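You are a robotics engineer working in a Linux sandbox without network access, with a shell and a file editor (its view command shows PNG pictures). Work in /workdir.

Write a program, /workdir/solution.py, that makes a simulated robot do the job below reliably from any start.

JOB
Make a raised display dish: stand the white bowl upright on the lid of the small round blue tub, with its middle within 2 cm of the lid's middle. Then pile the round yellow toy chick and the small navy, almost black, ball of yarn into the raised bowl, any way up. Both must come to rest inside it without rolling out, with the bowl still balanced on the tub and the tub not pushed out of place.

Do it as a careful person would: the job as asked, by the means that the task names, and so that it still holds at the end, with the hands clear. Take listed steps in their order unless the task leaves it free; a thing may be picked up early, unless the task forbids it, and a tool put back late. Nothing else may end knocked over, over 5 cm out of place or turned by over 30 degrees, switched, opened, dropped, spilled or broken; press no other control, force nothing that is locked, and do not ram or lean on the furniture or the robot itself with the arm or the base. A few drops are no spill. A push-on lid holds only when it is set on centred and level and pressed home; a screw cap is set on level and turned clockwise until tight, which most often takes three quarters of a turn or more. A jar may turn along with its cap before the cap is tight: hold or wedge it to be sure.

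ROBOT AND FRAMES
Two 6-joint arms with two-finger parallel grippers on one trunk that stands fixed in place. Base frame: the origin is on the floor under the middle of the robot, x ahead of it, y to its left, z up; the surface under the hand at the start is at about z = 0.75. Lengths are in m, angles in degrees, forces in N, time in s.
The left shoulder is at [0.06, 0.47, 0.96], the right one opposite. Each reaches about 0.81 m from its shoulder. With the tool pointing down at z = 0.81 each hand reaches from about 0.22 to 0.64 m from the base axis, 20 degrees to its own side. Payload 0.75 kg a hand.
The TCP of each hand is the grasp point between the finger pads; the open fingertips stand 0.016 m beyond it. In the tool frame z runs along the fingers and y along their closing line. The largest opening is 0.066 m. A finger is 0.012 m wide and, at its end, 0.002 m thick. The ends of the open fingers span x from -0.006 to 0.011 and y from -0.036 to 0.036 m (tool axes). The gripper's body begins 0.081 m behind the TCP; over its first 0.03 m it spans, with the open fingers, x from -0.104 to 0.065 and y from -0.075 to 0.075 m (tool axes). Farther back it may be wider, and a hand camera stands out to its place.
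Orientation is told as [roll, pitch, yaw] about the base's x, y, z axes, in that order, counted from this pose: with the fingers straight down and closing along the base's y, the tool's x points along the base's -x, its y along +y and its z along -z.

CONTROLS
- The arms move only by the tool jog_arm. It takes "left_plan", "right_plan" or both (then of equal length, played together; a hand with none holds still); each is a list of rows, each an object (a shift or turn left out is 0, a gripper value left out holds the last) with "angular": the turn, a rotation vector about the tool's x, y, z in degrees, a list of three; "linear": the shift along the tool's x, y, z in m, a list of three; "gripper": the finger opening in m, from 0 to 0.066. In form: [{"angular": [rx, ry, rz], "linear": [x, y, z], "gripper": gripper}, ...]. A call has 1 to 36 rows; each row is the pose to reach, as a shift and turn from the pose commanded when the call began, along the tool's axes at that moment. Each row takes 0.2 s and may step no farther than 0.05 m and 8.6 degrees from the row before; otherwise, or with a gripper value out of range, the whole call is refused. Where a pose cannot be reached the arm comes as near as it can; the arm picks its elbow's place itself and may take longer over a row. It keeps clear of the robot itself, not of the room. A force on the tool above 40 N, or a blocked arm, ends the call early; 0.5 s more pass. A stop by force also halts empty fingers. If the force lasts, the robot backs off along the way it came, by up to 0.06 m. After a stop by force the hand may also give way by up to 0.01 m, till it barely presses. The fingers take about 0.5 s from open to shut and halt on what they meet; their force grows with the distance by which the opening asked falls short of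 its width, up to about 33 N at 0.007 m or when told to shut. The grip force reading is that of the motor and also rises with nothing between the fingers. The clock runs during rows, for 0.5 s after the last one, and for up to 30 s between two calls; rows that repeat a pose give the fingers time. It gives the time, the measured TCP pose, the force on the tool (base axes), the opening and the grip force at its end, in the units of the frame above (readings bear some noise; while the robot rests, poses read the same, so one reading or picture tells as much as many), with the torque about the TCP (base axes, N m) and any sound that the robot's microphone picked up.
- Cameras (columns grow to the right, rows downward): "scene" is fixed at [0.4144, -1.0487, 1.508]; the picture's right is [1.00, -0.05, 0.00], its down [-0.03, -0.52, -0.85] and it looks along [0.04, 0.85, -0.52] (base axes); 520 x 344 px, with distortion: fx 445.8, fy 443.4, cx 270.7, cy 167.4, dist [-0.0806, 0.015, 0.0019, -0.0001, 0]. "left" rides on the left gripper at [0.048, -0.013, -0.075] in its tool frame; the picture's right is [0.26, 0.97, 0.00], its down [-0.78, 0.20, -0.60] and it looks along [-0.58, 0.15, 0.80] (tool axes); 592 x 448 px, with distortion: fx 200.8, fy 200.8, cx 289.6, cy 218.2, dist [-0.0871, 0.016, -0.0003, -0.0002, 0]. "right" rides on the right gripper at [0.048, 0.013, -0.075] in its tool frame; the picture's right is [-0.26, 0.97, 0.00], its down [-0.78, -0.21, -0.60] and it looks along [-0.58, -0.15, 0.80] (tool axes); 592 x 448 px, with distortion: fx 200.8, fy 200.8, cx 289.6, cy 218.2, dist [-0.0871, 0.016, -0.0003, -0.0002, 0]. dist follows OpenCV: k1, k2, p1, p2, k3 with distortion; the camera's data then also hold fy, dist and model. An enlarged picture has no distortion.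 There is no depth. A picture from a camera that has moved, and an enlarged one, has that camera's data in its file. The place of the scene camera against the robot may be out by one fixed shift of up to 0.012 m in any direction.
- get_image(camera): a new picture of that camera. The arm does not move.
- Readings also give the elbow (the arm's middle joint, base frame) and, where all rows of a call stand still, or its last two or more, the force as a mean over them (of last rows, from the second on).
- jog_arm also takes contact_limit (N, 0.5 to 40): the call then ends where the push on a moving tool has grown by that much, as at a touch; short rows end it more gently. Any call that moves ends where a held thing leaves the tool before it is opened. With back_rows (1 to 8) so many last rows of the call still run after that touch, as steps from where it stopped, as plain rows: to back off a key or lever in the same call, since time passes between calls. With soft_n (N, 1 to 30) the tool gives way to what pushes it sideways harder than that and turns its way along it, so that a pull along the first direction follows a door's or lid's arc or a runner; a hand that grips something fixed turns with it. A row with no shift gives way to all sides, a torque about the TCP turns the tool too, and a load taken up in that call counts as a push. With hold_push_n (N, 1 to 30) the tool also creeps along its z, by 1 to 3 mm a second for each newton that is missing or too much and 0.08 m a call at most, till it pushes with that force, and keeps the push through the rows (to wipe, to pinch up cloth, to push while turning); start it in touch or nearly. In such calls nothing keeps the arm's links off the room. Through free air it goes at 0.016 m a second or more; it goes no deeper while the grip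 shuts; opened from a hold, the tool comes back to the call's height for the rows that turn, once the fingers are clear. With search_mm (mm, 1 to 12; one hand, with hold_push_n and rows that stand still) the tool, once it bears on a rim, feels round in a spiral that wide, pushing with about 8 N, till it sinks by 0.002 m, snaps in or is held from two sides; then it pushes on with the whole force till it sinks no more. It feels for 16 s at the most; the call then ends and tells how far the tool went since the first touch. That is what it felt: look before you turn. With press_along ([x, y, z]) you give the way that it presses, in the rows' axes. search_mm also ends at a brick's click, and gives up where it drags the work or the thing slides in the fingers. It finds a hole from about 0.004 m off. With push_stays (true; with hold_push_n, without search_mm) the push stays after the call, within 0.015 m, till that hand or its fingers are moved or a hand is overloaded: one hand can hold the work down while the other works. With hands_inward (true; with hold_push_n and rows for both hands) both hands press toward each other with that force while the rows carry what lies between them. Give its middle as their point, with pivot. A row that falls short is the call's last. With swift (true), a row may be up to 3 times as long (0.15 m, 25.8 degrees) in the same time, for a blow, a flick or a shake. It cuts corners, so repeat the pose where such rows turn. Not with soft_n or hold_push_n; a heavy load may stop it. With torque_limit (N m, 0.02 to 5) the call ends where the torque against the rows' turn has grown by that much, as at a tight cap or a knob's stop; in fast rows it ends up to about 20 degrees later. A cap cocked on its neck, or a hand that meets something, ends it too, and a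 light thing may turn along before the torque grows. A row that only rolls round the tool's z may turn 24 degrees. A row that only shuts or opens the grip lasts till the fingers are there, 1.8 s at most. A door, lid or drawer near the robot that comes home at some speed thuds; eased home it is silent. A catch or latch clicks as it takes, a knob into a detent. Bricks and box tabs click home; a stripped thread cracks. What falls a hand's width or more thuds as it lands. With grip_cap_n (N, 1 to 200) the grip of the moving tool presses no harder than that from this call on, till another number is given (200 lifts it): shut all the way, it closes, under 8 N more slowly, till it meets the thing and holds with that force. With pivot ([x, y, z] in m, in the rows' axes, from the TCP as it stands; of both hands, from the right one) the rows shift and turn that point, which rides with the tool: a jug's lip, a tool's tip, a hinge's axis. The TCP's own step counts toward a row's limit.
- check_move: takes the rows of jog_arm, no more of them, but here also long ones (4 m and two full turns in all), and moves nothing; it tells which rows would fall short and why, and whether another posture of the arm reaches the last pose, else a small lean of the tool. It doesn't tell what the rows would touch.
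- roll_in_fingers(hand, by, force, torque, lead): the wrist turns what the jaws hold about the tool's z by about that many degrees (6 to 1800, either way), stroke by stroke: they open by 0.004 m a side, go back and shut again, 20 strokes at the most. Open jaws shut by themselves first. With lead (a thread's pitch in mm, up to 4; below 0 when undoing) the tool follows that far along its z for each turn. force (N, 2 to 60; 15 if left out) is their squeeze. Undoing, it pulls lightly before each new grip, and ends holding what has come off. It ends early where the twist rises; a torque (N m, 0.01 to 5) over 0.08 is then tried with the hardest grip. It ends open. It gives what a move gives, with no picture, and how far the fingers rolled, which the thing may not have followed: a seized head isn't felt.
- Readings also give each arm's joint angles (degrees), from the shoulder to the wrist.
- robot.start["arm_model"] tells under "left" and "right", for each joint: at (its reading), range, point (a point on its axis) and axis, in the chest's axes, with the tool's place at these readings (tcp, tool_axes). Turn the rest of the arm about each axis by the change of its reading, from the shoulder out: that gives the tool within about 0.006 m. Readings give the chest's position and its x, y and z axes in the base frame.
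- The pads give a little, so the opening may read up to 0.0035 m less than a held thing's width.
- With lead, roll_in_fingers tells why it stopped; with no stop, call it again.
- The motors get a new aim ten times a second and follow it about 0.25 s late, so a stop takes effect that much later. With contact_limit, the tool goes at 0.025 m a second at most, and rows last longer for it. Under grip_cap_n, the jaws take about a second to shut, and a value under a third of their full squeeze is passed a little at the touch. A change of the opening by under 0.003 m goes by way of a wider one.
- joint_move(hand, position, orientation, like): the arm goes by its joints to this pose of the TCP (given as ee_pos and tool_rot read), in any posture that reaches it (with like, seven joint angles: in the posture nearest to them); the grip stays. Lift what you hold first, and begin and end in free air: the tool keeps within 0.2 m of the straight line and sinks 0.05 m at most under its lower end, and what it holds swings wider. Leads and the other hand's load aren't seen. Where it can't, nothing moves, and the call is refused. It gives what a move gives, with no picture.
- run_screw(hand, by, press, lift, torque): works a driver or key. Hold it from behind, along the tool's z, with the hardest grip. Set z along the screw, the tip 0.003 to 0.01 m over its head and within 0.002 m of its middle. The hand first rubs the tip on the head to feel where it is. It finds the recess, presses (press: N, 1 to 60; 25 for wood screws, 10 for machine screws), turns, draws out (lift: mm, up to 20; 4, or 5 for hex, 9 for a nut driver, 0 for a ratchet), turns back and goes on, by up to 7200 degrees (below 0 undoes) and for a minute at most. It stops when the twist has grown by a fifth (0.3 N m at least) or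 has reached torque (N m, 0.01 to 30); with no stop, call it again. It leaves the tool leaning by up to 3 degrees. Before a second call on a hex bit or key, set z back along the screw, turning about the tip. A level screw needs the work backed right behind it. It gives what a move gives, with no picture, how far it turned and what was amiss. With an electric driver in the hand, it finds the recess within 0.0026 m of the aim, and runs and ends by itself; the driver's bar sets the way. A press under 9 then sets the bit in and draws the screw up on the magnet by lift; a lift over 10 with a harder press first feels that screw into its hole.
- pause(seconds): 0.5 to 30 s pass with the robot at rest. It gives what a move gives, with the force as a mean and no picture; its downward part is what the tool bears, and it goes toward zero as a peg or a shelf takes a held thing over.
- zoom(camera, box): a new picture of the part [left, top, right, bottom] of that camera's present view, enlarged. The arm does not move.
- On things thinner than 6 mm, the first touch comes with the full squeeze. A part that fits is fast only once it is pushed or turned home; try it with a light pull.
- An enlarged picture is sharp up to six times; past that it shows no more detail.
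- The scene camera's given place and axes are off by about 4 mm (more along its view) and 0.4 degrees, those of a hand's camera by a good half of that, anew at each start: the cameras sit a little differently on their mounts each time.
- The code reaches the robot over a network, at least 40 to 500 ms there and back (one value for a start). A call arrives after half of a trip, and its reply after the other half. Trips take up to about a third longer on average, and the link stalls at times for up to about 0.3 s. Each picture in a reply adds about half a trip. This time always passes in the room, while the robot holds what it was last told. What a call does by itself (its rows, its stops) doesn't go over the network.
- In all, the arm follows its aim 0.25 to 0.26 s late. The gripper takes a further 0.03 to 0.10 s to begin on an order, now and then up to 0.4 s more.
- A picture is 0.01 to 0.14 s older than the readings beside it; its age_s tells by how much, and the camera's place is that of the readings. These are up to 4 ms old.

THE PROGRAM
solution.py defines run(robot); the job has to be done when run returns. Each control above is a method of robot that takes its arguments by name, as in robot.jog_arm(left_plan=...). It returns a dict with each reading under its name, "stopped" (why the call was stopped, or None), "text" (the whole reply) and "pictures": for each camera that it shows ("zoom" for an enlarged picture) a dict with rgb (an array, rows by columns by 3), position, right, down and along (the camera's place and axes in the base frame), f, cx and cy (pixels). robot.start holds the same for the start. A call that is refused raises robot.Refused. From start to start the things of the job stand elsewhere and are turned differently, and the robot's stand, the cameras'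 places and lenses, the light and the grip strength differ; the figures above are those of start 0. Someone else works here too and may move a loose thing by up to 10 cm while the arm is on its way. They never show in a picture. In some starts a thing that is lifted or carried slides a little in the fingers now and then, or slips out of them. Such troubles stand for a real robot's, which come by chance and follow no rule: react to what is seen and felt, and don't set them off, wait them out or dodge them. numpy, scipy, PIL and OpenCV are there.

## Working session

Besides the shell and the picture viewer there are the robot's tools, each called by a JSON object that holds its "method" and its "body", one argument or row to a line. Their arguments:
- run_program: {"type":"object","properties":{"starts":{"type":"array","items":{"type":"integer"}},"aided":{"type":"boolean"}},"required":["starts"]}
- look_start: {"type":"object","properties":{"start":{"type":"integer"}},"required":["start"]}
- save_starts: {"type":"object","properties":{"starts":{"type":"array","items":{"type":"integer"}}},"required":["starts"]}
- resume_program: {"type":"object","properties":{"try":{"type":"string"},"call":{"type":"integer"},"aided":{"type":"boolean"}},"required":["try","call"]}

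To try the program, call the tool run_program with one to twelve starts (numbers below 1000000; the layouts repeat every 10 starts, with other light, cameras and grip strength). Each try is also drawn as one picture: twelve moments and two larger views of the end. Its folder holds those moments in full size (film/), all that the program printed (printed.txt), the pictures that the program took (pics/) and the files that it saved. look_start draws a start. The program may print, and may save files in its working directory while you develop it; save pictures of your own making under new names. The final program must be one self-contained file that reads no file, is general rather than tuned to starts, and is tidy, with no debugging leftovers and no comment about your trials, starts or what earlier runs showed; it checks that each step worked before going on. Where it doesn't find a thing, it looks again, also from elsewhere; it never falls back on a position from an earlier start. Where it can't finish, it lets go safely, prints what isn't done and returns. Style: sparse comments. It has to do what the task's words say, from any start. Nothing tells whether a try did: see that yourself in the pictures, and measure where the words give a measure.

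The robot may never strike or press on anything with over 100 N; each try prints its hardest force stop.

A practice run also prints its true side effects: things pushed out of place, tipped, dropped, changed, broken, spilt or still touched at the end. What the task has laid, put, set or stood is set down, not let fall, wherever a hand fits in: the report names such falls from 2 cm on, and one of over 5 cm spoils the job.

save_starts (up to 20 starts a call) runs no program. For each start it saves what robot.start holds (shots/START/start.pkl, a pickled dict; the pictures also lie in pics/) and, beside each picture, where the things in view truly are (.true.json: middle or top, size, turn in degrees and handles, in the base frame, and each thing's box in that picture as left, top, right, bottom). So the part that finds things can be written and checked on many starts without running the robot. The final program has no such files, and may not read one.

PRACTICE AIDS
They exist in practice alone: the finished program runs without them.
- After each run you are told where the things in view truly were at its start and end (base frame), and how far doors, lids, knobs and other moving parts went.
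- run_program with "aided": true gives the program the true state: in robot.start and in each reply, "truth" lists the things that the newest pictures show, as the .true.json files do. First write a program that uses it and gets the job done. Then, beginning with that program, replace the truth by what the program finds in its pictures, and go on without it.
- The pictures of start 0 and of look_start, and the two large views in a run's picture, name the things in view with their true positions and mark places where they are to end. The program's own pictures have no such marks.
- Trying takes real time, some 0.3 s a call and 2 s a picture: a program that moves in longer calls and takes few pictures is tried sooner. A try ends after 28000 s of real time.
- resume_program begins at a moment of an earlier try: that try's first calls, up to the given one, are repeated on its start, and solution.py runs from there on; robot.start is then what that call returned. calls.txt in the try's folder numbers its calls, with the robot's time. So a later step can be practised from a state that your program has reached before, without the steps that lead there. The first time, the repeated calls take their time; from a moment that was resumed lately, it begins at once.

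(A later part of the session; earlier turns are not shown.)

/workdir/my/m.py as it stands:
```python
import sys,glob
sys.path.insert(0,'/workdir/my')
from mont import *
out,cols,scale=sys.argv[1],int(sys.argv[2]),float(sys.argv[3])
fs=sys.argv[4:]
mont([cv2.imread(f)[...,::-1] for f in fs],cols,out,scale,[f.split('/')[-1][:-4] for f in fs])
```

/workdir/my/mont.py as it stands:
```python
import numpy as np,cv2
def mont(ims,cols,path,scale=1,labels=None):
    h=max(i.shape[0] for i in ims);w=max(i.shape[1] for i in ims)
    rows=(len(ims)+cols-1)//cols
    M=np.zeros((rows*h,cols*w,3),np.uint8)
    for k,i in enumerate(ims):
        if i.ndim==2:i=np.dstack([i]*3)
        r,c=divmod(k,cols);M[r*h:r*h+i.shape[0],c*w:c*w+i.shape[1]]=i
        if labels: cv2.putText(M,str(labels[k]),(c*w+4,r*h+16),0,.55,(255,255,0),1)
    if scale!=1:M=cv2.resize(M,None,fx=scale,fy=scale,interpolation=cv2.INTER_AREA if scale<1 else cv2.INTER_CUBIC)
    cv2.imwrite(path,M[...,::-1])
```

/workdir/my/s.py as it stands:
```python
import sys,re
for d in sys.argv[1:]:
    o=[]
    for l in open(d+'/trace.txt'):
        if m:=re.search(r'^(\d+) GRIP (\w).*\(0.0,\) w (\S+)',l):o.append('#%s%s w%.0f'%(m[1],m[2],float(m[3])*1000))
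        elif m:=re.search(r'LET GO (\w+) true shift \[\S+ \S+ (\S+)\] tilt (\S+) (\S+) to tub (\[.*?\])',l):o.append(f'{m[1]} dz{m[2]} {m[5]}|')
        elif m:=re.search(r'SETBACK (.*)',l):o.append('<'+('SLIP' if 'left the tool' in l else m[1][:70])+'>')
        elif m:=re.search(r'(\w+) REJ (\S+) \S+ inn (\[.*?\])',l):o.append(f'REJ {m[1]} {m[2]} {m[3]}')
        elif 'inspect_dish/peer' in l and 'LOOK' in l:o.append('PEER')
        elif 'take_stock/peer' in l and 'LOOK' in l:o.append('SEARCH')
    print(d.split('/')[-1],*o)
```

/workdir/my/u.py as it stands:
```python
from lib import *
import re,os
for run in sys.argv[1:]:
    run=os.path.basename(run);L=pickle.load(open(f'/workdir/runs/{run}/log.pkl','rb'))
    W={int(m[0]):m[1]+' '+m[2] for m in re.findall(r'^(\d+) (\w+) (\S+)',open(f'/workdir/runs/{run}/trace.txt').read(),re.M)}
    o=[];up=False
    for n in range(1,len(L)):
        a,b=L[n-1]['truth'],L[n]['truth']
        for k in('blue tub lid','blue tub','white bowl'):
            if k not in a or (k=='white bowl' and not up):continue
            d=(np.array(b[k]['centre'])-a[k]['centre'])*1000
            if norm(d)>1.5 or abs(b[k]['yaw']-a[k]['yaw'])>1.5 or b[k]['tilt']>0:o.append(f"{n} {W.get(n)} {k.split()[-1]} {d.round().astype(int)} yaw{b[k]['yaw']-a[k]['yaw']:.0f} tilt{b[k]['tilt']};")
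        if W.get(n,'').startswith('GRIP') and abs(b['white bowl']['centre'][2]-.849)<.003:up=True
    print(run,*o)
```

```bash
cd /workdir && python3 my/s.py runs/016_*; python3 my/u.py runs/016_*
```

```text
016_start40 #11r w4 bowl dz-1 [6 0 60]| REJ bowl 0.65 [-9 12 -6] #37l w37 <TESTDROP chick [-9 30 117]> <the left arm was stopped: test> #55l w36 ball dz-8 [29 -22 31]| REJ chick 0.80 [-18 6 0] REJ bowl 0.83 [-7 2 -1] REJ chick 0.83 [-17 7 1]
016_start41 #11r w5 bowl dz-3 [-6 -1 60]| #37l w36 <TESTDROP chick [71 127 27]> <the left arm was stopped: test> #55l w36 chick dz-8 [4 -10 38]| #75l w38 ball dz-12 [-23 21 29]|
016_start42 #11r w4 bowl dz-1 [5 3 60]| #37l w37 <TESTDROP chick [16 140 109]> <the left arm was stopped: test> SEARCH SEARCH SEARCH SEARCH SEARCH SEARCH SEARCH <no arm can bring the chick to its place> SEARCH SEARCH SEARCH SEARCH SEARCH SEARCH SEARCH <no arm can bring the chick to its place> SEARCH SEARCH SEARCH SEARCH SEARCH SEARCH SEARCH <no arm can bring the chick to its place> SEARCH SEARCH SEARCH SEARCH SEARCH SEARCH SEARCH <no arm can bring the chick to its place> SEARCH SEARCH SEARCH SEARCH SEARCH SEARCH SEARCH <no arm can bring the chick to its place> SEARCH SEARCH SEARCH SEARCH SEARCH SEARCH SEARCH <no arm can bring the chick to its place> SEARCH SEARCH SEARCH SEARCH SEARCH SEARCH SEARCH <no arm can bring the chick to its place> SEARCH SEARCH SEARCH SEARCH SEARCH SEARCH SEARCH #199l w36 ball dz-23 [8 1 29]| SEARCH SEARCH SEARCH SEARCH SEARCH SEARCH
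016_start43 #11r w5 bowl dz-3 [1 -1 60]| #35l w36 chick dz-9 [12 -18 41]| #55l w37 <TESTDROP ball [23 129 95]> <the left arm was stopped: test> #72l w38 REJ bowl 0.54 [-6 20 10] ball dz-14 [-15 23 29]|
016_start44 REJ bowl 0.66 [-64 -11 -0] #18r w4 bowl dz-3 [-3 0 60]| #43l w36 chick dz-6 [8 -14 40]| #63l w42 <TESTDROP ball [-128 230 105]> <the left arm was stopped: test> #80l w39 ball dz-10 [-21 19 29]|
016_start45 #11r w4 bowl dz-3 [3 -5 60]| #36l w36 chick dz-7 [-270 38 -38]| #57r w35 <TESTDROP chick [-115 -6 79]> <the right arm was stopped: test> SEARCH REJ chick 0.67 [4 -25 -18] #86l w33 chick dz-3 [-280 52 -42]| REJ chick 0.76 [73 16 9] REJ chick 0.82 [-1 15 6] #121r w36 chick dz-7 [20 11 42]| #143r w32 ball dz-13 [-17 -17 29]|
016_start47 #11r w5 bowl dz-1 [-3 4 60]| #37l w36 chick dz-6 [-210 169 -38]| #58r w37 <TESTDROP chick [-133 105 115]> <the right arm was stopped: test> SEARCH SEARCH SEARCH SEARCH SEARCH #89r w38 chick dz-18 [2 9 32]| #112r w36 ball dz-9 [-32 -17 32]| PEER
016_start48 REJ bowl 0.61 [-64 -2 1] #18r w5 bowl dz-2 [2 4 60]| #44l w37 chick dz-8 [18 -14 42]| #64l w38 <TESTDROP ball [-66 163 25]> <the left arm was stopped: test> #81l w37 ball dz-12 [-13 22 29]|
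016_start40 62 MOVE bring/lay tub [-6  2  0] yaw-1 tilt0; 62 MOVE bring/lay bowl [-6  3  0] yaw-1 tilt0;
016_start41
016_start42
016_start43
016_start44
016_start45
016_start47
016_start48
```

```bash
cd /workdir && grep -A14 "^60 " runs/016_start40/trace.txt | cut -c1-135; grep -A26 "LOOK take_stock scene" runs/016_start47/trace.txt | grep -v MOVE | cut -c1-130| head -14; tail -12 runs/016_start47/trace.txt | grep -v MOVE| cut -c1-130; python3 my/m.py /tmp/a.png 3 0.8 $(ls runs/016_start47/dbg_0[67]*.jpg | tail -6)
```

```text
60 LOOK lay/measure_hold left
      chick ok 0.76 0.89 inn [1 -2 -5] -> [554 14 853]  TRUE err [-3 -0 -3] tilt 0
      HOLD ball 0.75 [2 -0 4] [-0.0 0.0] tilt [-27.4 24.4] at [539 39 935] TRUE err [-0 -1 -3] tilt 59
61 MOVE bring/lay l 126.9 [576 3 896] err [3 -2 14] lean 41 F [-16.0 16.7 5.1] w 0.0326
62 MOVE bring/lay l 128.4 [572 5 877] err [-1 -0 -6] lean 39 F [0.5 -1.9 4.5] w 0.0326
63 MOVE bring/lay l 129.8 [571 5 876] err [-2 -0 -6] lean 39 F [22.7 -19.1 -4.6] w 0.0326
64 MOVE bring/lay l 131.9 [582 -5 856] err [-2 0 -7] lean 39 F [-22.7 21.7 1.4] w 0.0326
65 GRIP l 134.1 [582 -7 857] (0.058,) w 0.0575 0.1 F [-8.0 6.0 2.8]
66 MOVE let_go/withdraw l 136.8 [539 32 927] err [-1 -0 0] lean 39 F [19.1 -18.1 -1.9] w 0.0575
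67 LOOK lay/let_go left
      LET GO ball true shift [-5 2 -8] tilt 52 54 to tub [29 -22 31] tub [551 18 818]
      bowl ok 0.65 0.61 inn [-5 2 -1] -> [560 16 879] [-0.6 0.1] TRUE err [3 -1 0] tilt 0
      chick REJ 0.80 1.00 inn [-18 6 0] -> [554 15 855]  TRUE err [15 -5 -1] tilt 0
      ball ok 0.72 1.00 inn [-5 2 -2] -> [580 -5 848]  TRUE err [-0 -1 -1] tilt 54
68 MOVE park/rise l 138.8 [539 33 958] err [-2 2 -2] lean 39 F [-0.2 0.4 -9.0] w 0.0575
68 LOOK take_stock scene
      ball ok 1.00 1.00 inn [1 1 1] -> [367 -51 772]  TRUE err [1 -1 -1] tilt 45
70 LOOK take_stock/peer right
72 LOOK take_stock/peer right
75 LOOK take_stock/peer left
77 LOOK take_stock/peer left
79 LOOK take_stock/peer left
      chick ok 0.82 1.00 inn [-47 145 -3] -> [350 110 779]  TRUE err [-9 -7 4] tilt 97
84 LOOK close_in/watch right
      chick ok 0.82 1.00 inn [1 -3 -10] -> [351 108 775]  TRUE err [-8 -9 0] tilt 97
86 LOOK close_in/watch right
      chick ok 0.81 1.00 inn [2 3 -5] -> [352 109 774]  TRUE err [-7 -8 -1] tilt 97
88 LOOK close_in/watch right
      chick ok 0.78 1.00 inn [2 3 -3] -> [353 110 772]  TRUE err [-6 -7 -3] tilt 97
127 LOOK take_stock/inspect_dish scene
      bowl ok 0.69 1.00 inn [0 1 -1] -> [499 -118 879] [-0.0 0.0] TRUE err [-1 0 0] tilt 0
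      ball ok 0.73 1.00 inn [2 1 -2] -> [471 -140 848]  TRUE err [-0 -1 -3] tilt 49
129 LOOK inspect_dish/peer right
      bowl ok 0.86 0.85 inn [-4 -2 3] -> [499 -118 879] [0.1 0.5] TRUE err [-1 0 0] tilt 0
      chick ok 0.72 1.00 inn [1 -0 -3] -> [501 -116 850]  TRUE err [-8 -5 0] tilt 97
      ball ok 0.82 1.00 inn [-2 -2 3] -> [471 -139 848]  TRUE err [-0 -0 -2] tilt 49
END {'ball': '[471 -139 848]', 'tub': '[504 -121 818]', 'chick': '[501 -116 850]', 'bowl': '[499 -118 879]'} [-1.0 -0.2 0.0 2.1 0.
```

View /tmp/a.png

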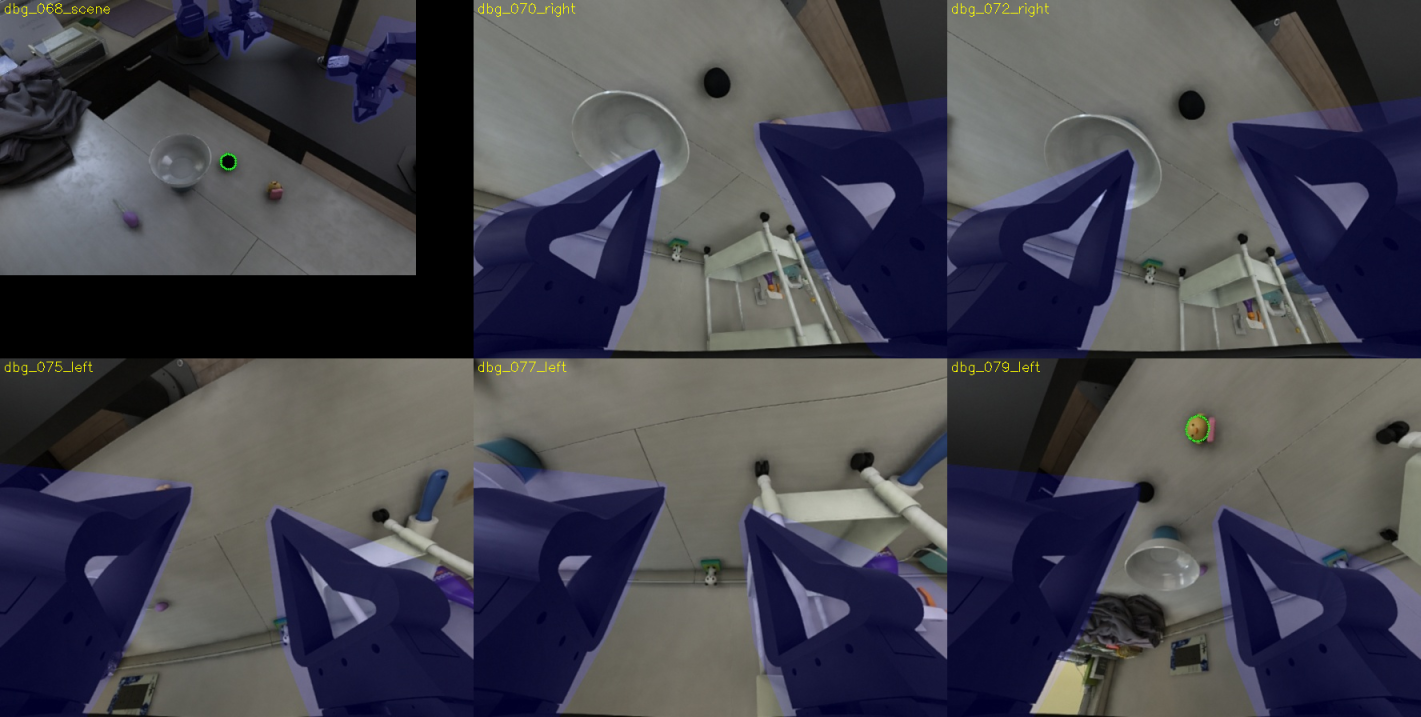

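```bash
cd /workdir; cat build.sh; wc -l src/*.py; cat src/a_geom.py src/b_arm.py
```

```text
#!/bin/bash
# build.sh dev|final
cd /workdir
cat src/a_geom.py src/b_arm.py src/c_view.py src/d_world.py src/e_job.py > my/sol.py
if [ "$1" = dev ]; then cat my/sol.py my/hooks.py > solution.py; else cp my/sol.py solution.py; fi
python3 -m py_compile solution.py && wc -l solution.py
   70 src/a_geom.py
  214 src/b_arm.py
  212 src/c_view.py
  152 src/d_world.py
  514 src/e_job.py
 1162 total
"""Stands the bowl on the tub's lid, then lays the chick and the ball of yarn into it."""
import itertools

import cv2
import numpy as np
from scipy.spatial.transform import Rotation

UP = np.array([0.0, 0.0, 1.0])
TOOL_DOWN = np.diag([-1.0, 1.0, -1.0])
OPEN = 0.066
TABLE = 0.75
STAND_EDGE = 0.19
MIDDLE = np.array([0.47, 0.0, TABLE])

RIM_RADIUS, BOWL_FLOOR, WALL_LEAN = 0.082, 0.008, 19.0
BOWL_WALL = np.array([(0.0, 0.005), (0.034, 0.005), (0.055, 0.014), (0.066, 0.021), (0.073, 0.029), (0.082, 0.058)])
# The outside of the bowl: radius, height, and how far the surface faces down.
BOWL_SKIN = np.array([(0.036, 0.0, 90), (0.036, 0.0, 60), (0.057, 0.013, 58), (0.067, 0.0195, 50), (0.072, 0.0245, 38),
                      (0.075, 0.030, 22), (0.083, 0.055, 18)])
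TUB_RADIUS, LID_RADIUS = 0.040, 0.0435
RADIUS = {"chick": 0.019, "ball": 0.0236}
LUMPS = {"bowl": 0.001, "tub": 0.0007, "wall": 0.001, "chick": 0.0005, "ball": 0.0015}
# Each thing's place is the middle of its rim, lid or body, this high over its foot.
HEIGHT = {"tub": 0.068, "bowl": 0.060, "chick": 0.030, "ball": 0.0225}
LID = TABLE + HEIGHT["tub"]

norm = np.linalg.norm


class Setback(Exception):
    """A step did not work."""


def unit(v):
    return v / norm(v, axis=-1, keepdims=True)


def turn(vector):
    return Rotation.from_rotvec(vector, degrees=True).as_matrix()


def rotvec(matrix):
    return Rotation.from_matrix(matrix).as_rotvec(degrees=True)


def heading(degrees):
    return np.array([np.cos(np.radians(degrees)), np.sin(np.radians(degrees)), 0.0])


def azimuth(v):
    return float(np.degrees(np.arctan2(v[1], v[0])))


def at_height(p, z):
    return np.array([p[0], p[1], z])


def apart(p, q):
    return norm((p - q)[..., :2], axis=-1)


def ramp(x, low, high):
    return np.clip((x - low) / (high - low), 0, 1).astype(np.float32)


def aimed(bearing, lean, roll):
    """Tool axes with the fingers leaning from straight down toward a bearing."""
    return turn(bearing * UP) @ turn([0, -lean, 0]) @ TOOL_DOWN @ turn(roll * UP)


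def loft(sections, step=0.006):
    """Points on the skin of a solid given as rectangles (x0, x1, y0, y1, z)."""
    points = []
    for first, second in zip(sections, sections[1:]):
        for x0, x1, y0, y1, z in np.linspace(first, second, int(abs(first[4] - second[4]) / step) + 2):
            xs, ys = (np.linspace(a, b, int((b - a) / (2 * step)) + 2) for a, b in ((x0, x1), (y0, y1)))
            points += [(x, y, z) for x in xs for y in ys if x in (x0, x1) or y in (y0, y1)]
    return np.array(points)


FINGER = loft([(-0.003, 0.009, 0.0, 0.002, 0.016), (-0.021, 0.021, 0.005, 0.023, -0.034),
               (-0.026, 0.030, 0.006, 0.026, -0.048), (-0.018, 0.024, 0.007, 0.027, -0.072)])
RAIL = loft([(-0.02, 0.022, -0.075, 0.075, -0.072), (-0.035, 0.033, -0.075, 0.075, -0.1)], 0.01)
WRIST = loft([(-0.036, 0.025, -0.035, 0.035, -0.1), (-0.036, 0.036, -0.036, 0.036, -0.23)], 0.03)
BRACKET = loft([(-0.105, -0.035, -0.026, 0.026, -0.094), (-0.115, -0.035, -0.026, 0.026, -0.14)], 0.02)
CAMERA = loft([(0.042, 0.066, 0.003, 0.027, -0.068), (0.042, 0.066, 0.003, 0.027, -0.093)])


class Link:
    """The robot and its newest readings."""

    def __init__(self, robot):
        self.robot, self.state = robot, robot.start

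    def call(self, control, **arguments):
        try:
            reply = getattr(self.robot, control)(**arguments)
        except self.robot.Refused as refusal:
            raise Setback(f"{control} was refused: {refusal}") from refusal
        if "left_ee_pos" in reply:
            self.state = reply
        return reply


class Arm:
    """One arm, driven so as to make up for the offsets and the slack of its joints."""

    JOINTS = [0, 1, 3, 4, 5, 6]
    STILL = np.array([0.05, 0.06, 0.08, 0.2, 0.15, 0.3])
    HAND, REACH = 0.2, 0.59

    def __init__(self, link, side):
        self.link, self.side = link, side
        self.sign = 1 if side == "left" else -1
        model = link.state["arm_model"][side]
        chest, origin = np.array(link.state["chest axes"]), np.array(link.state["chest position"])
        self.home = np.array(model["at"])[self.JOINTS]
        self.limits = np.array(model["range"])[self.JOINTS] + [3, -3]
        self.points = np.array(model["point"])[self.JOINTS] @ chest + origin
        self.axes = unit(np.array(model["axis"])[self.JOINTS] @ chest)
        self.home_tcp = np.array(model["tcp"]) @ chest + origin
        self.home_tool = turn(rotvec((np.array(model["tool_axes"]) @ chest).T))
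        self.shoulder = self.points[1]
        self.lens = np.array([0.048, -0.013 * self.sign, -0.075])
        self.offset = np.zeros(6)
        self.aim = self.reading()
        # How far each joint's aim has to lead it, turning down (row 0) and up (row 1).
        self.lead = np.array([[-0.15, -1.3, -0.5, -0.4, -0.25, -0.3], [0.2, 0.75, 0.4, 0.3, 0.25, 0.4]])

    def reading(self):
        state = self.link.state
        coarse = np.array(state[self.side + "_joint angles"])[self.JOINTS]
        tool = Rotation.from_euler("xyz", state[self.side + "_tool_rot"], degrees=True).as_matrix() @ TOOL_DOWN
        fine = self.inverse(np.array(state[self.side + "_ee_pos"]), tool, coarse)
        return coarse if fine is None or np.abs(fine - coarse).max() > 0.3 else fine

    def joints(self):
        return self.reading() + self.offset

    def pose(self):
        return self.forward(self.joints())

    def width(self):
        return self.link.state[self.side + "_width"]

    def chain(self, q):
        rot, shift, points, axes = np.eye(3), np.zeros(3), [], []
        for step, point, axis in zip(turn(self.axes * (q - self.home)[:, None]), self.points, self.axes):
            points.append(rot @ point + shift)
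            axes.append(rot @ axis)
            shift = shift + rot @ (point - step @ point)
            rot = rot @ step
        return rot @ self.home_tcp + shift, rot @ self.home_tool, np.array(points), np.array(axes)

    def forward(self, q):
        return self.chain(q)[:2]

    def inverse(self, p, tool, seed):
        q = np.array(seed, float)
        for _ in range(40):
            tcp, rot, points, axes = self.chain(q)
            error = np.r_[p - tcp, np.radians(rotvec(tool @ rot.T))]
            if np.abs(error).max() < 1e-5:
                return q
            jacobian = np.radians(np.vstack([np.cross(axes, tcp - points).T, axes.T]))
            step = np.linalg.solve(jacobian.T @ jacobian + 1e-9 * np.eye(6), jacobian.T @ error)
            q += step * min(1.0, 20.0 / np.abs(step).max())
        return None

    def allowed(self, q):
        return q is not None and np.all((q > self.limits[:, 0]) & (q < self.limits[:, 1])) and q[4] > 10

    def stretch(self, p, tool):
        """How far the wrist is from the shoulder; endless where the arm would be folded up."""
        wrist = p - self.HAND * tool[:, 2]
        return norm(wrist - self.shoulder) if apart(wrist, self.shoulder) > 0.19 else np.inf

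    def posture(self, p, tool):
        """Joint angles for a pose, with elbow and wrist up, or None."""
        swing = azimuth(p - self.HAND * tool[:, 2] - self.shoulder) - azimuth(self.points[4] - self.shoulder)
        seed = np.array([self.home[0] + swing * self.axes[0, 2], 15, 90, 0, 65, 0])
        _, rot, _, axes = self.chain(seed)
        seed[5] = rotvec(tool @ rot.T) @ axes[5]
        q = self.inverse(p, tool, seed)
        if q is not None:
            q[5] = (q[5] + 180) % 360 - 180
        return q if self.allowed(q) else None

    def strain(self, p, tool):
        """How badly a pose suits the wrist: it should be neither nearly straight nor near the end of its roll."""
        q = self.posture(p, tool)
        return np.inf if q is None else max(0, 30 - q[4]) / 8 + max(0, abs(q[5]) - 135) / 10

    def hand_parts(self, width):
        finger = FINGER + [0, width / 2, 0]
        return [finger, finger * [1, -1, 1], RAIL, WRIST, BRACKET, CAMERA * [1, -self.sign, 1]]

    def body(self, p, tool):
        """A few points on the hand and along the arm."""
        hand = p + np.vstack(self.hand_parts(OPEN))[::7] @ tool.T
        return np.vstack([hand, np.linspace(p - self.HAND * tool[:, 2], self.shoulder, 8)])

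    def room(self, p, tool, points):
        return apart(self.body(p, tool)[:, None], points).min()

    def solids(self, camera):
        """Convex pieces, with margins, that cover what this arm hides from a camera."""
        p, tool, joints, _ = self.chain(self.joints())
        parts = [p + part @ tool.T for part in self.hand_parts(self.width())]
        if camera == self.side:
            return [(part, 0.002) for part in parts[:2]]
        return [(part, 0.006) for part in parts] + [(joints[[1, 2]], 0.06), (joints[[2, 4]], 0.04)]

    def route(self, p, tool, speed):
        """Joint angles row by row: along the straight line if the arm can keep to it."""
        path = [self.joints()]
        p0, tool0 = self.forward(path[0])
        swing = rotvec(tool @ tool0.T)

        def eased(rows):
            return (1 - np.cos(np.linspace(0, np.pi, int(1.3 * rows) + 2)[1:])) / 2

        for part in eased(max(norm(p - p0) / 0.2, norm(swing) / 50) / speed):
            path.append(self.inverse(p0 + part * (p - p0), turn(part * swing) @ tool0, path[-1]))
            if not self.allowed(path[-1]) or np.abs(path[-1] - path[-2]).max() > 20:
                goal = self.posture(p, tool)
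                if goal is None:
                    raise Setback(f"a pose is out of the {self.side} arm's reach")
                rows = max(norm(p - p0) / 0.2, np.abs(goal - path[0]).max() / 50) / speed
                return path[0] + np.r_[0, eased(rows)][:, None] * (goal - path[0])

    def move(self, p, tool=None, speed=0.15, touching=False):
        path = self.route(p, self.pose()[1] if tool is None else tool, speed) - self.offset
        expected, aim, way, aims = path[0], self.aim, np.full(6, -1), []
        for q in path[1:]:
            moves = np.abs(q - expected) > self.STILL
            way = np.where(moves, q > expected, way)
            aim = np.where(moves, q + self.lead[way, range(6)], aim)
            expected = np.where(moves, q, expected)
            aims.append(aim)
        self.play(aims + [aim, aim])
        if not touching:
            moved = np.flatnonzero(way >= 0)
            self.lead[way[moved], moved] += 0.8 * (expected - self.reading())[moved]

    def lower(self, p, tool, speed):
        """A move that may end at a touch."""
        try:
            self.move(p, tool, speed, touching=True)
        except Setback:
            if norm(self.pose()[0] - p) > 0.012:
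                raise

    def settle(self, p, tool, speed=0.08, within=0.002):
        for _ in range(3):
            self.move(p, tool, speed)
            if norm(self.pose()[0] - p) < within:
                return

    def play(self, aims):
        path = [self.aim]
        for aim in aims:
            (p0, tool0), (p, tool) = self.forward(path[-1]), self.forward(aim)
            parts = int(max(norm(p - p0) / 0.045, norm(rotvec(tool0.T @ tool)) / 7.0)) + 1
            path += list(np.linspace(path[-1], aim, parts + 1)[1:])
        for first in range(1, len(path), 36):
            p0, tool0 = self.forward(self.aim)
            rows = [{"linear": (tool0.T @ (p - p0)).tolist(), "angular": rotvec(tool0.T @ tool).tolist()}
                    for p, tool in map(self.forward, path[first:first + 36])]
            self.aim = path[first:first + 36][-1]
            self.jog(rows)

    def jog(self, rows, **options):
        stopped = self.link.call("jog_arm", **{self.side + "_plan": rows}, **options)["stopped"]
        if stopped:
            self.aim = self.reading()
            raise Setback(f"the {self.side} arm was stopped: {stopped}")

    def fingers(self, width, rows=1, **options):
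        widths = np.clip(np.linspace(self.width(), width, rows + 1)[1:], 0, OPEN)
        self.jog([{"gripper": float(w)} for w in (*widths, width)], **options)
```

```bash
cd /workdir; cat src/c_view.py src/d_world.py
```

```text
ANGLES = np.linspace(0, 2 * np.pi, 96, endpoint=False)[:, None]
STAR = unit(np.array([way for way in itertools.product((-1.0, 0.0, 1.0), repeat=3) if any(way)]))
SKIN_STEPS = np.vstack([np.linspace(low, high, count, endpoint=False)
                        for low, high, count in zip(BOWL_SKIN, BOWL_SKIN[1:], (8, 0, 3, 3, 4, 6))])


def ring(axis):
    first = unit(np.cross(axis, [0.8, 0.6, 0.0] if abs(axis[2]) > 0.1 else UP))
    return np.cos(ANGLES) * first + np.sin(ANGLES) * np.cross(axis, first)


def outline(name, centre, axis, eye):
    """Points on the outline of a thing seen from eye, their normals, and the half widths of its edges."""
    if name in RADIUS:
        sight, sine = unit(centre - eye), min(0.9, RADIUS[name] / norm(centre - eye))
        normals = ring(sight) * np.sqrt(1 - sine ** 2) - sine * sight
        return centre + RADIUS[name] * normals, normals, 0 * normals
    if name in ("tub", "wall"):
        back = unit(at_height(centre - eye, 0))
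        side = np.cross(back, UP)
        arc = np.linspace(-1.6, 1.6, 48)[:, None] if name == "tub" else np.linspace(2.0, 2 * np.pi - 2.0, 16)[:, None]
        out = np.cos(arc) * back + np.sin(arc) * side
        drop = np.linspace(0.015, 0.045, 8)[:, None] * UP
        pieces = [(TUB_RADIUS * side - drop, unit(drop)), (-TUB_RADIUS * side - drop, -unit(drop))]
        if name == "tub":
            pieces += [(LID_RADIUS * out - 0.001 * UP, np.cross(UP, out))]
        else:
            pieces += [(LID_RADIUS * out - 0.007 * UP, np.cross(out, UP)), (0.038 * out - 0.065 * UP, np.cross(UP, out))]
        points, tangents = map(np.vstack, zip(*pieces))
        return centre + points, unit(np.cross(tangents, eye - centre - points)), 0 * points
    out = ring(axis)
    rim = centre + RIM_RADIUS * out
    rim_normals = unit(np.cross(np.cross(axis, out), eye - rim))
    radius, height, dip = SKIN_STEPS.T[..., None, None]
    skin = centre + radius * out + (height - HEIGHT[name]) * axis
    normals = np.cos(np.radians(dip)) * out - np.sin(np.radians(dip)) * axis
    grazed = np.abs((normals * unit(eye - skin)).sum(-1)) < 0.03
    widths = 0.002 * rim_normals * np.abs((rim_normals * out).sum(1, keepdims=True))
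    return np.vstack([rim, skin[grazed]]), np.vstack([rim_normals, normals[grazed]]), np.vstack([widths, 0 * skin[grazed]])


def standing(height_doubt, tilt_doubt, doubt=0.05):
    """Covariance of the place and tilt of an upright thing."""
    return np.diag([doubt, doubt, height_doubt, tilt_doubt, tilt_doubt]) ** 2


def solid(name, centre, axis=UP):
    """Points and a margin that cover the bowl or a toy."""
    if name in RADIUS:
        return centre[None], RADIUS[name] + 0.006
    return np.vstack([centre + out * ring(axis)[::4] + (up - HEIGHT["bowl"]) * axis for out, up in BOWL_WALL]), 0.008


class Sighting:
    def __init__(self, centre, axis, score, seen):
        self.centre, self.axis, self.score, self.seen = centre, axis, score, seen


class View:
    """A picture, in which the things are found by their colour and outline."""

    def __init__(self, picture):
        self.eye = np.array(picture["position"], float)
        self.axes = np.array([picture[key] for key in ("right", "down", "along")], float)
        self.focal = np.array([picture["f"], picture.get("fy", picture["f"])])
        self.middle = np.array([picture["cx"], picture["cy"]])
        self.dist = picture.get("dist", np.zeros(5))
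        rgb = cv2.GaussianBlur(np.asarray(picture["rgb"], np.float32), (0, 0), 0.8)
        self.size = np.array(rgb.shape[1::-1])
        column, row = (part[::4, ::4] for part in np.meshgrid(*map(np.arange, self.size)))
        rays = np.dstack([(np.dstack([column, row]) - self.middle) / self.focal, np.ones(row.shape)]) @ self.axes
        ground = self.eye + rays * (TABLE - self.eye[2]) / np.minimum(rays[..., 2:], -0.01)
        on_table = np.all(np.abs(ground - MIDDLE) < [0.27, 0.5, 0.001], axis=-1)
        pixels = rgb[row, column][on_table if on_table.mean() > 0.03 else row >= 0]
        light = pixels.sum(1)
        white = np.median(pixels[light >= 0.55 * np.percentile(light, 85)], axis=0) + 1.0
        red, green, blue = np.moveaxis(rgb / white, 2, 0)
        grey = (red + green + blue) / 3
        self.maps = {
            "bowl": np.log(grey + 0.1),
            "tub": np.clip(np.log((blue + 0.1) / (green + 0.1)), -0.15, 0.25) / 0.12,
            "wall": np.clip((np.minimum(green, blue) - red) / (grey + 0.1) / 0.35, -0.2, 1.2),
            "chick": ramp((np.minimum(red, green) - blue) / (grey + 0.1), 0.12, 0.36) * ramp(red / (green + 0.01), 0.95, 1.05),
            "ball": ramp(grey, 0.5, 0.1),
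        }
        self.grey = grey
        self.clear = np.ones(grey.shape, np.float32)

    def hide(self, points, margin):
        """Leaves out what a convex solid covers."""
        points = (points[:, None] + margin * STAR).reshape(-1, 3)
        points = points[unit(points - self.eye) @ self.axes[2] > 0.35]
        if len(points):
            cv2.fillConvexPoly(self.clear, cv2.convexHull(self.project(points).round().astype(np.int32)), 0)

    def project(self, points):
        local = (points - self.eye) @ self.axes.T
        depth = np.maximum(local[..., 2], 1e-6)
        x, y = np.clip(local[..., 0] / depth, -4, 4), np.clip(local[..., 1] / depth, -4, 4)
        k1, k2, p1, p2, k3 = self.dist
        r = x * x + y * y
        gain = 1 + r * (k1 + r * (k2 + r * k3))
        bent = [x * gain + 2 * p1 * x * y + p2 * (r + 2 * x * x), y * gain + 2 * p2 * x * y + p1 * (r + 2 * y * y)]
        return np.stack(bent, -1) * self.focal + self.middle

    def sample(self, image, points):
        uv = self.project(points).astype(np.float32)
        return cv2.remap(image, uv.reshape(len(uv), -1, 2), None, cv2.INTER_LINEAR).reshape(uv.shape[:-1])

    def candidates(self, name, around, reach):
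        cell = 0.002
        steps = np.arange(-reach - 0.1, reach + 0.1, cell)
        x, y = np.meshgrid(steps, steps)
        grid = around + np.stack([x, y, 0 * x], -1)
        flat = self.sample(self.maps[name], grid)
        clear = cv2.erode(self.sample(self.clear, grid), np.ones((3, 3)))
        if name == "bowl":
            gy, gx = np.gradient(flat)
            edges = clear * (gx + 1j * gy) ** 2 / (gx * gx + gy * gy + 0.015 ** 2)
            steps = np.arange(-48, 49) * cell
            spot = steps + 1j * steps[:, None]
            kernel = np.exp(-((abs(spot) - RIM_RADIUS) / 0.004) ** 2 + 2j * np.angle(spot))
            vote = cv2.filter2D(edges.real, -1, kernel.real) + cv2.filter2D(edges.imag, -1, kernel.imag)
            vote /= abs(kernel).sum()
        elif name == "wall":
            front = grid + 0.03 * unit((self.eye - grid) * [1, 1, 0]) - 0.037 * UP
            vote = cv2.GaussianBlur(self.sample(self.maps[name] * self.clear, front), (0, 0), 0.03 / cell)
        else:
            size = RADIUS.get(name, LID_RADIUS) / cell
            flat = cv2.GaussianBlur(flat * clear, (0, 0), 0.15 * size)
            vote = np.mean([ramp(np.minimum(flat, np.roll(flat, (0.5 * step).round().astype(int), (0, 1)))
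                                 - np.roll(flat, (1.7 * step).round().astype(int), (0, 1)), 0.1, 0.8)
                            for step in size * ring(UP)[::8, :2]], axis=0)
            vote = cv2.GaussianBlur(vote, (0, 0), 0.3 * size)
        peaks = (vote == cv2.dilate(vote, np.ones((11, 11)))) & (vote > 0.05) & (np.hypot(x, y) <= reach)
        return grid[peaks][np.argsort(-vote[peaks])[:int(3 + 30 * reach)]]

    def refine(self, name, centre, axis, doubt, expected):
        """Fits place, tilt and size to the edges near the outline."""
        upright, swell = axis, 0.0
        pixel = norm(centre - self.eye) / self.focal[0]
        prior = np.eye(6) / (LUMPS[name] ** 2 + (0.4 * pixel) ** 2)
        prior[:5, :5] = np.linalg.inv(doubt)
        for span in (0.012, 0.010, 0.008, 0.006, 0.005, 0.004, 0.003, 0.002):
            span = max(min(span, 12 * pixel), 2 * pixel, 4 * LUMPS[name])
            points, normals, widths = outline(name, centre, axis, self.eye)
            offsets = np.linspace(-span, span, 25)
            lines = points[:, None] + (swell + offsets[:, None]) * normals[:, None]
            strength = np.mean([self.edge(name, lines + side * widths[:, None], normals[:, None], pixel)
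                                for side in ((-1, 1) if widths.any() else (0,))], axis=0)
            best = np.argmax(strength * np.exp(-(offsets / span) ** 2), axis=1)
            weight = trust = ramp(strength[np.arange(len(best)), best], 0.3, 1.0)
            rows = np.c_[normals, np.radians(np.cross(points - centre, normals))[:, :2], np.ones(len(points))]
            pull = np.r_[expected - centre, np.degrees(np.cross(axis, upright))[:2], -swell]
            for _ in range(5):
                weighted = rows.T * weight / (0.7 * span) ** 2
                step = np.linalg.solve(weighted @ rows + prior, weighted @ offsets[best] + prior @ pull)
                weight = trust / (1 + ((offsets[best] - rows @ step) / (0.6 * span)) ** 2) ** 2
            centre, axis, swell = centre + step[:3], turn([step[3], step[4], 0]) @ axis, swell + step[5]
        return self.rate(name, centre, axis)

    def edge(self, name, points, normals, pixel):
        step = normals * (pixel if name == "bowl" else max(pixel, 0.001))
        fall = self.sample(self.maps[name], points - step) - self.sample(self.maps[name], points + step)
        clear = self.sample(self.clear, points - step) * self.sample(self.clear, points + step) > 0.99
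        return clear * (np.sqrt(np.abs(fall) / 0.06) if name == "bowl" else fall / 0.3)

    def rate(self, name, centre, axis):
        pixel = norm(centre - self.eye) / self.focal[0]
        points, normals, widths = outline(name, centre, axis, self.eye)
        gap = normals * (max(pixel, 0.001) + 2 * LUMPS[name])
        clear = self.sample(self.clear, points + gap) * self.sample(self.clear, points - gap) > 0.99
        inner = (points + (points.mean(0) if name == "wall" else centre)) / 2
        if name == "bowl":
            lines = points[:, None] + np.linspace(-1, 1, 7)[:, None] * (0.35 * gap + widths)[:, None]
            tangents = unit(np.cross(normals, points - self.eye))
            across, along = (np.mean(self.edge(name, lines, way[:, None], pixel) ** 4, 1) for way in (normals, tangents))
            good = (across - 2 * along) / (across + 2 * along + 0.15) * ramp(self.sample(self.grey, points - gap), 0.3, 0.5)
            inner = np.vstack([inner, (inner + points) / 2])
            shown = self.sample(self.clear, inner) > 0.99
            good *= ramp(((self.sample(self.grey, inner) < 0.35) & shown).sum() / (shown.sum() + 10), 0.7, 0.35)
        else:
            inside, outside, core = (self.sample(self.maps[name], p) for p in (points - gap, points + gap, inner))
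            good = ramp(np.minimum(inside, core) - outside, 0.15, 0.5)
            if name == "tub":
                front = unit(at_height(self.eye - centre, 0))
                wall = centre + TUB_RADIUS * front - np.linspace(0.02, 0.055, 8)[:, None] * UP
                teal = self.maps["wall"]
                blue = ramp(self.sample(teal, wall).max() - np.median(self.sample(teal, inner)), 0.09, 0.3)
                from_above = unit(self.eye - centre)[2] > 0.93
                good *= ramp(self.sample(self.grey, inner), 0.25, 0.4) * (0.9 if from_above else 0.4 + 0.6 * blue)
            else:
                good *= ramp(core, 0.5, 0.85)
            if name == "ball":
                around = centre + 2 * (points - centre)
                dim = (self.sample(self.grey, around) < 0.4) & (self.sample(self.clear, around) > 0.99)
                good *= ramp(dim.mean(), 0.9, 0.2)
        return Sighting(centre, axis, good[clear].sum() / (clear.sum() + 0.3 * (~clear).sum()), clear.mean())

    def find(self, name, around, reach, height_doubt=0.0002, tilt_doubt=0.05):
        """The best match within reach of a point, at about that point's height."""
        levels = [0, -0.012, 0.012] if name == "bowl" and height_doubt > 0.004 else [0]
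        # From low down, the tub's blue wall shows better than its lid.
        parts = [name, "wall"] if name == "tub" and unit(self.eye - around)[2] < 0.7 else [name]
        fits = [self.refine(part, start, UP, standing(height_doubt, tilt_doubt), at_height(start, around[2]))
                for part in parts for level in levels
                for start in (around + level * UP, *self.candidates(part, around + level * UP, reach))]
        fits = [fit for fit in fits if fit.score > 0.5 and fit.seen > 0.3 and apart(fit.centre, around) < reach + 0.01
                and abs(fit.centre[2] - around[2]) < 0.01 + 3 * height_doubt and fit.centre[0] > STAND_EDGE + 0.01]
        return max(fits, key=lambda fit: fit.score, default=None)


class World:
    """A Kalman filter over the places of the things and the errors of joints and cameras."""

    SLOT = {"left": slice(0, 9), "right": slice(9, 18), "scene": slice(18, 24),
            "tub": slice(24, 27), "bowl": slice(27, 30), "chick": slice(30, 33), "ball": slice(33, 36)}
    ARM_DOUBT = np.array([0.9, 0.9, 1.3, 2.5, 2.5, 4.0, 0.0015, 0.0015, 0.0015])
    ARM_DRIFT = np.array([0.08, 0.1, 0.15, 0.4, 0.4, 0.6, 0, 0, 0])

    def __init__(self, link, arms):
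        self.link, self.arms = link, arms
        self.mean = np.zeros(36)
        self.cov = np.diag(np.r_[self.ARM_DOUBT, self.ARM_DOUBT, [0.006] * 3, [0.3] * 3, [1.0] * 12] ** 2)
        self.known = set()
        self.last_joints = {side: arm.reading() for side, arm in arms.items()}
        self.scene = link.state["pictures"]["scene"]
        for side, arm in arms.items():
            # The joints' errors nearly cancel at the fingertips.
            self.update(self.camera_rows(side, arm.pose()[0])[0], np.zeros(3), 0.006 ** 2 * np.eye(3))

    def __getitem__(self, name):
        return self.mean[self.SLOT[name]].copy()

    def assume(self, name, centre, doubt, height_doubt):
        slot = self.SLOT[name]
        self.mean[slot] = centre
        self.cov[slot, :] = self.cov[:, slot] = 0
        self.cov[slot, slot] = np.diag([doubt, doubt, height_doubt]) ** 2
        self.known.add(name)

    def drift(self, side, amount):
        self.cov[self.SLOT[side], self.SLOT[side]] += np.diag(amount * self.ARM_DRIFT) ** 2

    def camera_rows(self, camera, point):
        """How a camera's errors shift and turn what it sees at a point."""
        shift, spin = np.zeros((3, 36)), np.zeros((3, 36))
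        if camera == "scene":
            axes = np.radians(np.eye(3))
            shift[:, self.SLOT[camera]] = np.c_[np.eye(3), np.cross(axes, point - self.scene["position"]).T]
            spin[:, self.SLOT[camera]] = np.c_[np.zeros((3, 3)), axes]
        else:
            _, tool, points, axes = self.arms[camera].chain(self.arms[camera].joints())
            shift[:, self.SLOT[camera]] = np.c_[np.radians(np.cross(axes, point - points)).T, tool]
            spin[:, self.SLOT[camera]] = np.c_[np.radians(axes).T, np.zeros((3, 3))]
        return -shift, -spin

    def update(self, rows, surprise, noise, gate=np.inf):
        spread = np.linalg.inv(rows @ self.cov @ rows.T + noise)
        if surprise @ spread @ surprise > gate:
            return False
        gain = self.cov @ rows.T @ spread
        keep = np.eye(36) - gain @ rows
        self.mean = self.mean + gain @ surprise
        self.cov = keep @ self.cov @ keep.T + gain @ noise @ gain.T
        for side, arm in self.arms.items():
            arm.offset = self[side][:6]
        return True

    def view(self, camera, picture):
        error, eye = self[camera], np.array(picture["position"])
        if camera == "scene":
            spin, eye = turn(error[3:]), eye + error[:3]
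        else:
            arm = self.arms[camera]
            self.drift(camera, np.clip(np.abs(arm.reading() - self.last_joints[camera]).max() / 25, 0.2, 1.5))
            self.last_joints[camera] = arm.reading()
            (p0, tool0), (p, tool) = arm.forward(arm.reading()), arm.pose()
            spin = tool @ tool0.T
            eye = p + spin @ (eye - p0) + tool @ error[6:]
        picture = {**picture, "position": eye, **{key: spin @ picture[key] for key in ("right", "down", "along")}}
        view = View(picture)
        for arm in self.arms.values():
            for solid in arm.solids(camera):
                view.hide(*solid)
        view.camera, view.belief = camera, self.mean.copy()
        return view

    def look(self, camera):
        return self.view(camera, self.link.call("get_image", camera=camera)["pictures"][camera])

    def close_up(self, point, half=0.12):
        whole = View(self.scene)
        middle, half = whole.project(point), half * whole.focal[0] / norm(point - whole.eye)
        low, high = (np.clip(middle + sign * half, 0, whole.size).astype(int) for sign in (-1, 1))
        if np.any(high - low < 20):
            return self.look("scene")
        reply = self.link.call("zoom", camera="scene", box=[*low.tolist(), *high.tolist()])
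        return self.view("scene", reply["pictures"]["zoom"])

    def absorb(self, view, name, sighting):
        """Takes a sighting in, unless it is too far from where the thing was."""
        shift, spin = self.camera_rows(view.camera, sighting.centre)
        rows = shift.copy()
        rows[:, self.SLOT[name]] = np.eye(3)
        learnt = self.mean - view.belief
        sight, distance = unit(sighting.centre - view.eye), norm(sighting.centre - view.eye)
        across = norm([0.0008, LUMPS[name], 0.4 * distance / view.focal[0]]) / sighting.seen
        along = distance * (0.3 if view.camera == "scene" else 0.02 if name == "bowl" else 0.05) / sighting.seen
        noise = across ** 2 * np.eye(3) + along ** 2 * np.outer(sight, sight)
        if not self.update(rows, sighting.centre - self[name] - shift @ learnt, noise, gate=20):
            return False
        if name == "bowl" and view.camera != "scene":
            surprise = np.cross(UP, sighting.axis) - spin @ (self.mean - view.belief)
            self.update(spin[:2], surprise[:2], (0.035 / sighting.seen) ** 2 * np.eye(2), gate=9)
        return True

    def sight(self, view, name, reach):
        """Looks for a thing near where it is believed to be."""
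        rows = self.camera_rows(view.camera, self[name])[0]
        around = self[name] + rows @ (self.mean - view.belief)
        rows[:, self.SLOT[name]] = np.eye(3)
        doubt = np.sqrt(np.diag(rows @ self.cov @ rows.T))
        height_doubt = doubt[2] if view.camera == "scene" else 0.004 + 2 * doubt[2]
        return view.find(name, around, reach + min(0.05, 2 * doubt[:2].max()), height_doubt, 2.0 if name == "bowl" else 0.05)

    def confirm(self, view, names):
        """Those of the things that the view shows in their places."""
        confirmed = set()
        for name in HEIGHT:
            if name in names and name in self.known:
                sighting = self.sight(view, name, 0.015)
                if sighting and sighting.seen > 0.45 and self.absorb(view, name, sighting):
                    confirmed.add(name)
        return confirmed

    def follow(self, view, name, reach=0.12):
        """Finds a thing that may have moved; tells how far it has, or None if it is not seen."""
        sighting = self.sight(view, name, reach)
        if sighting is None:
            return None
        if self.absorb(view, name, sighting):
            return 0.0
        before = self[name]
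        self.assume(name, before, 0.2, np.sqrt(self.cov[self.SLOT[name], self.SLOT[name]][2, 2]))
        return apart(before, self[name]) if self.absorb(view, name, sighting) else None

    def clearance(self, points, without):
        """The least distance of the points (last but one axis) from table, robot stand and things."""
        gaps = [points[..., 2] - TABLE + 0.008, np.maximum(points[..., 0] - STAND_EDGE, points[..., 2] - 0.84)]
        for name in self.known - {without}:
            out, up = apart(points, self[name]), points[..., 2] - self[name][2]
            if name == "tub":
                gaps.append(np.maximum(out - LID_RADIUS, up))
            elif name == "bowl":
                local = np.stack([out, up + HEIGHT["bowl"]], -1)
                for a, b in zip(BOWL_WALL, BOWL_WALL[1:]):
                    part = np.clip((local - a) @ (b - a) / norm(b - a) ** 2, 0, 1)
                    gaps.append(norm(local - a - part[..., None] * (b - a), axis=-1) - 0.003)
            else:
                gaps.append(np.hypot(out, np.maximum(up, 0)) - RADIUS[name] - 0.003)
        return np.min(gaps, axis=(0, -1))
```

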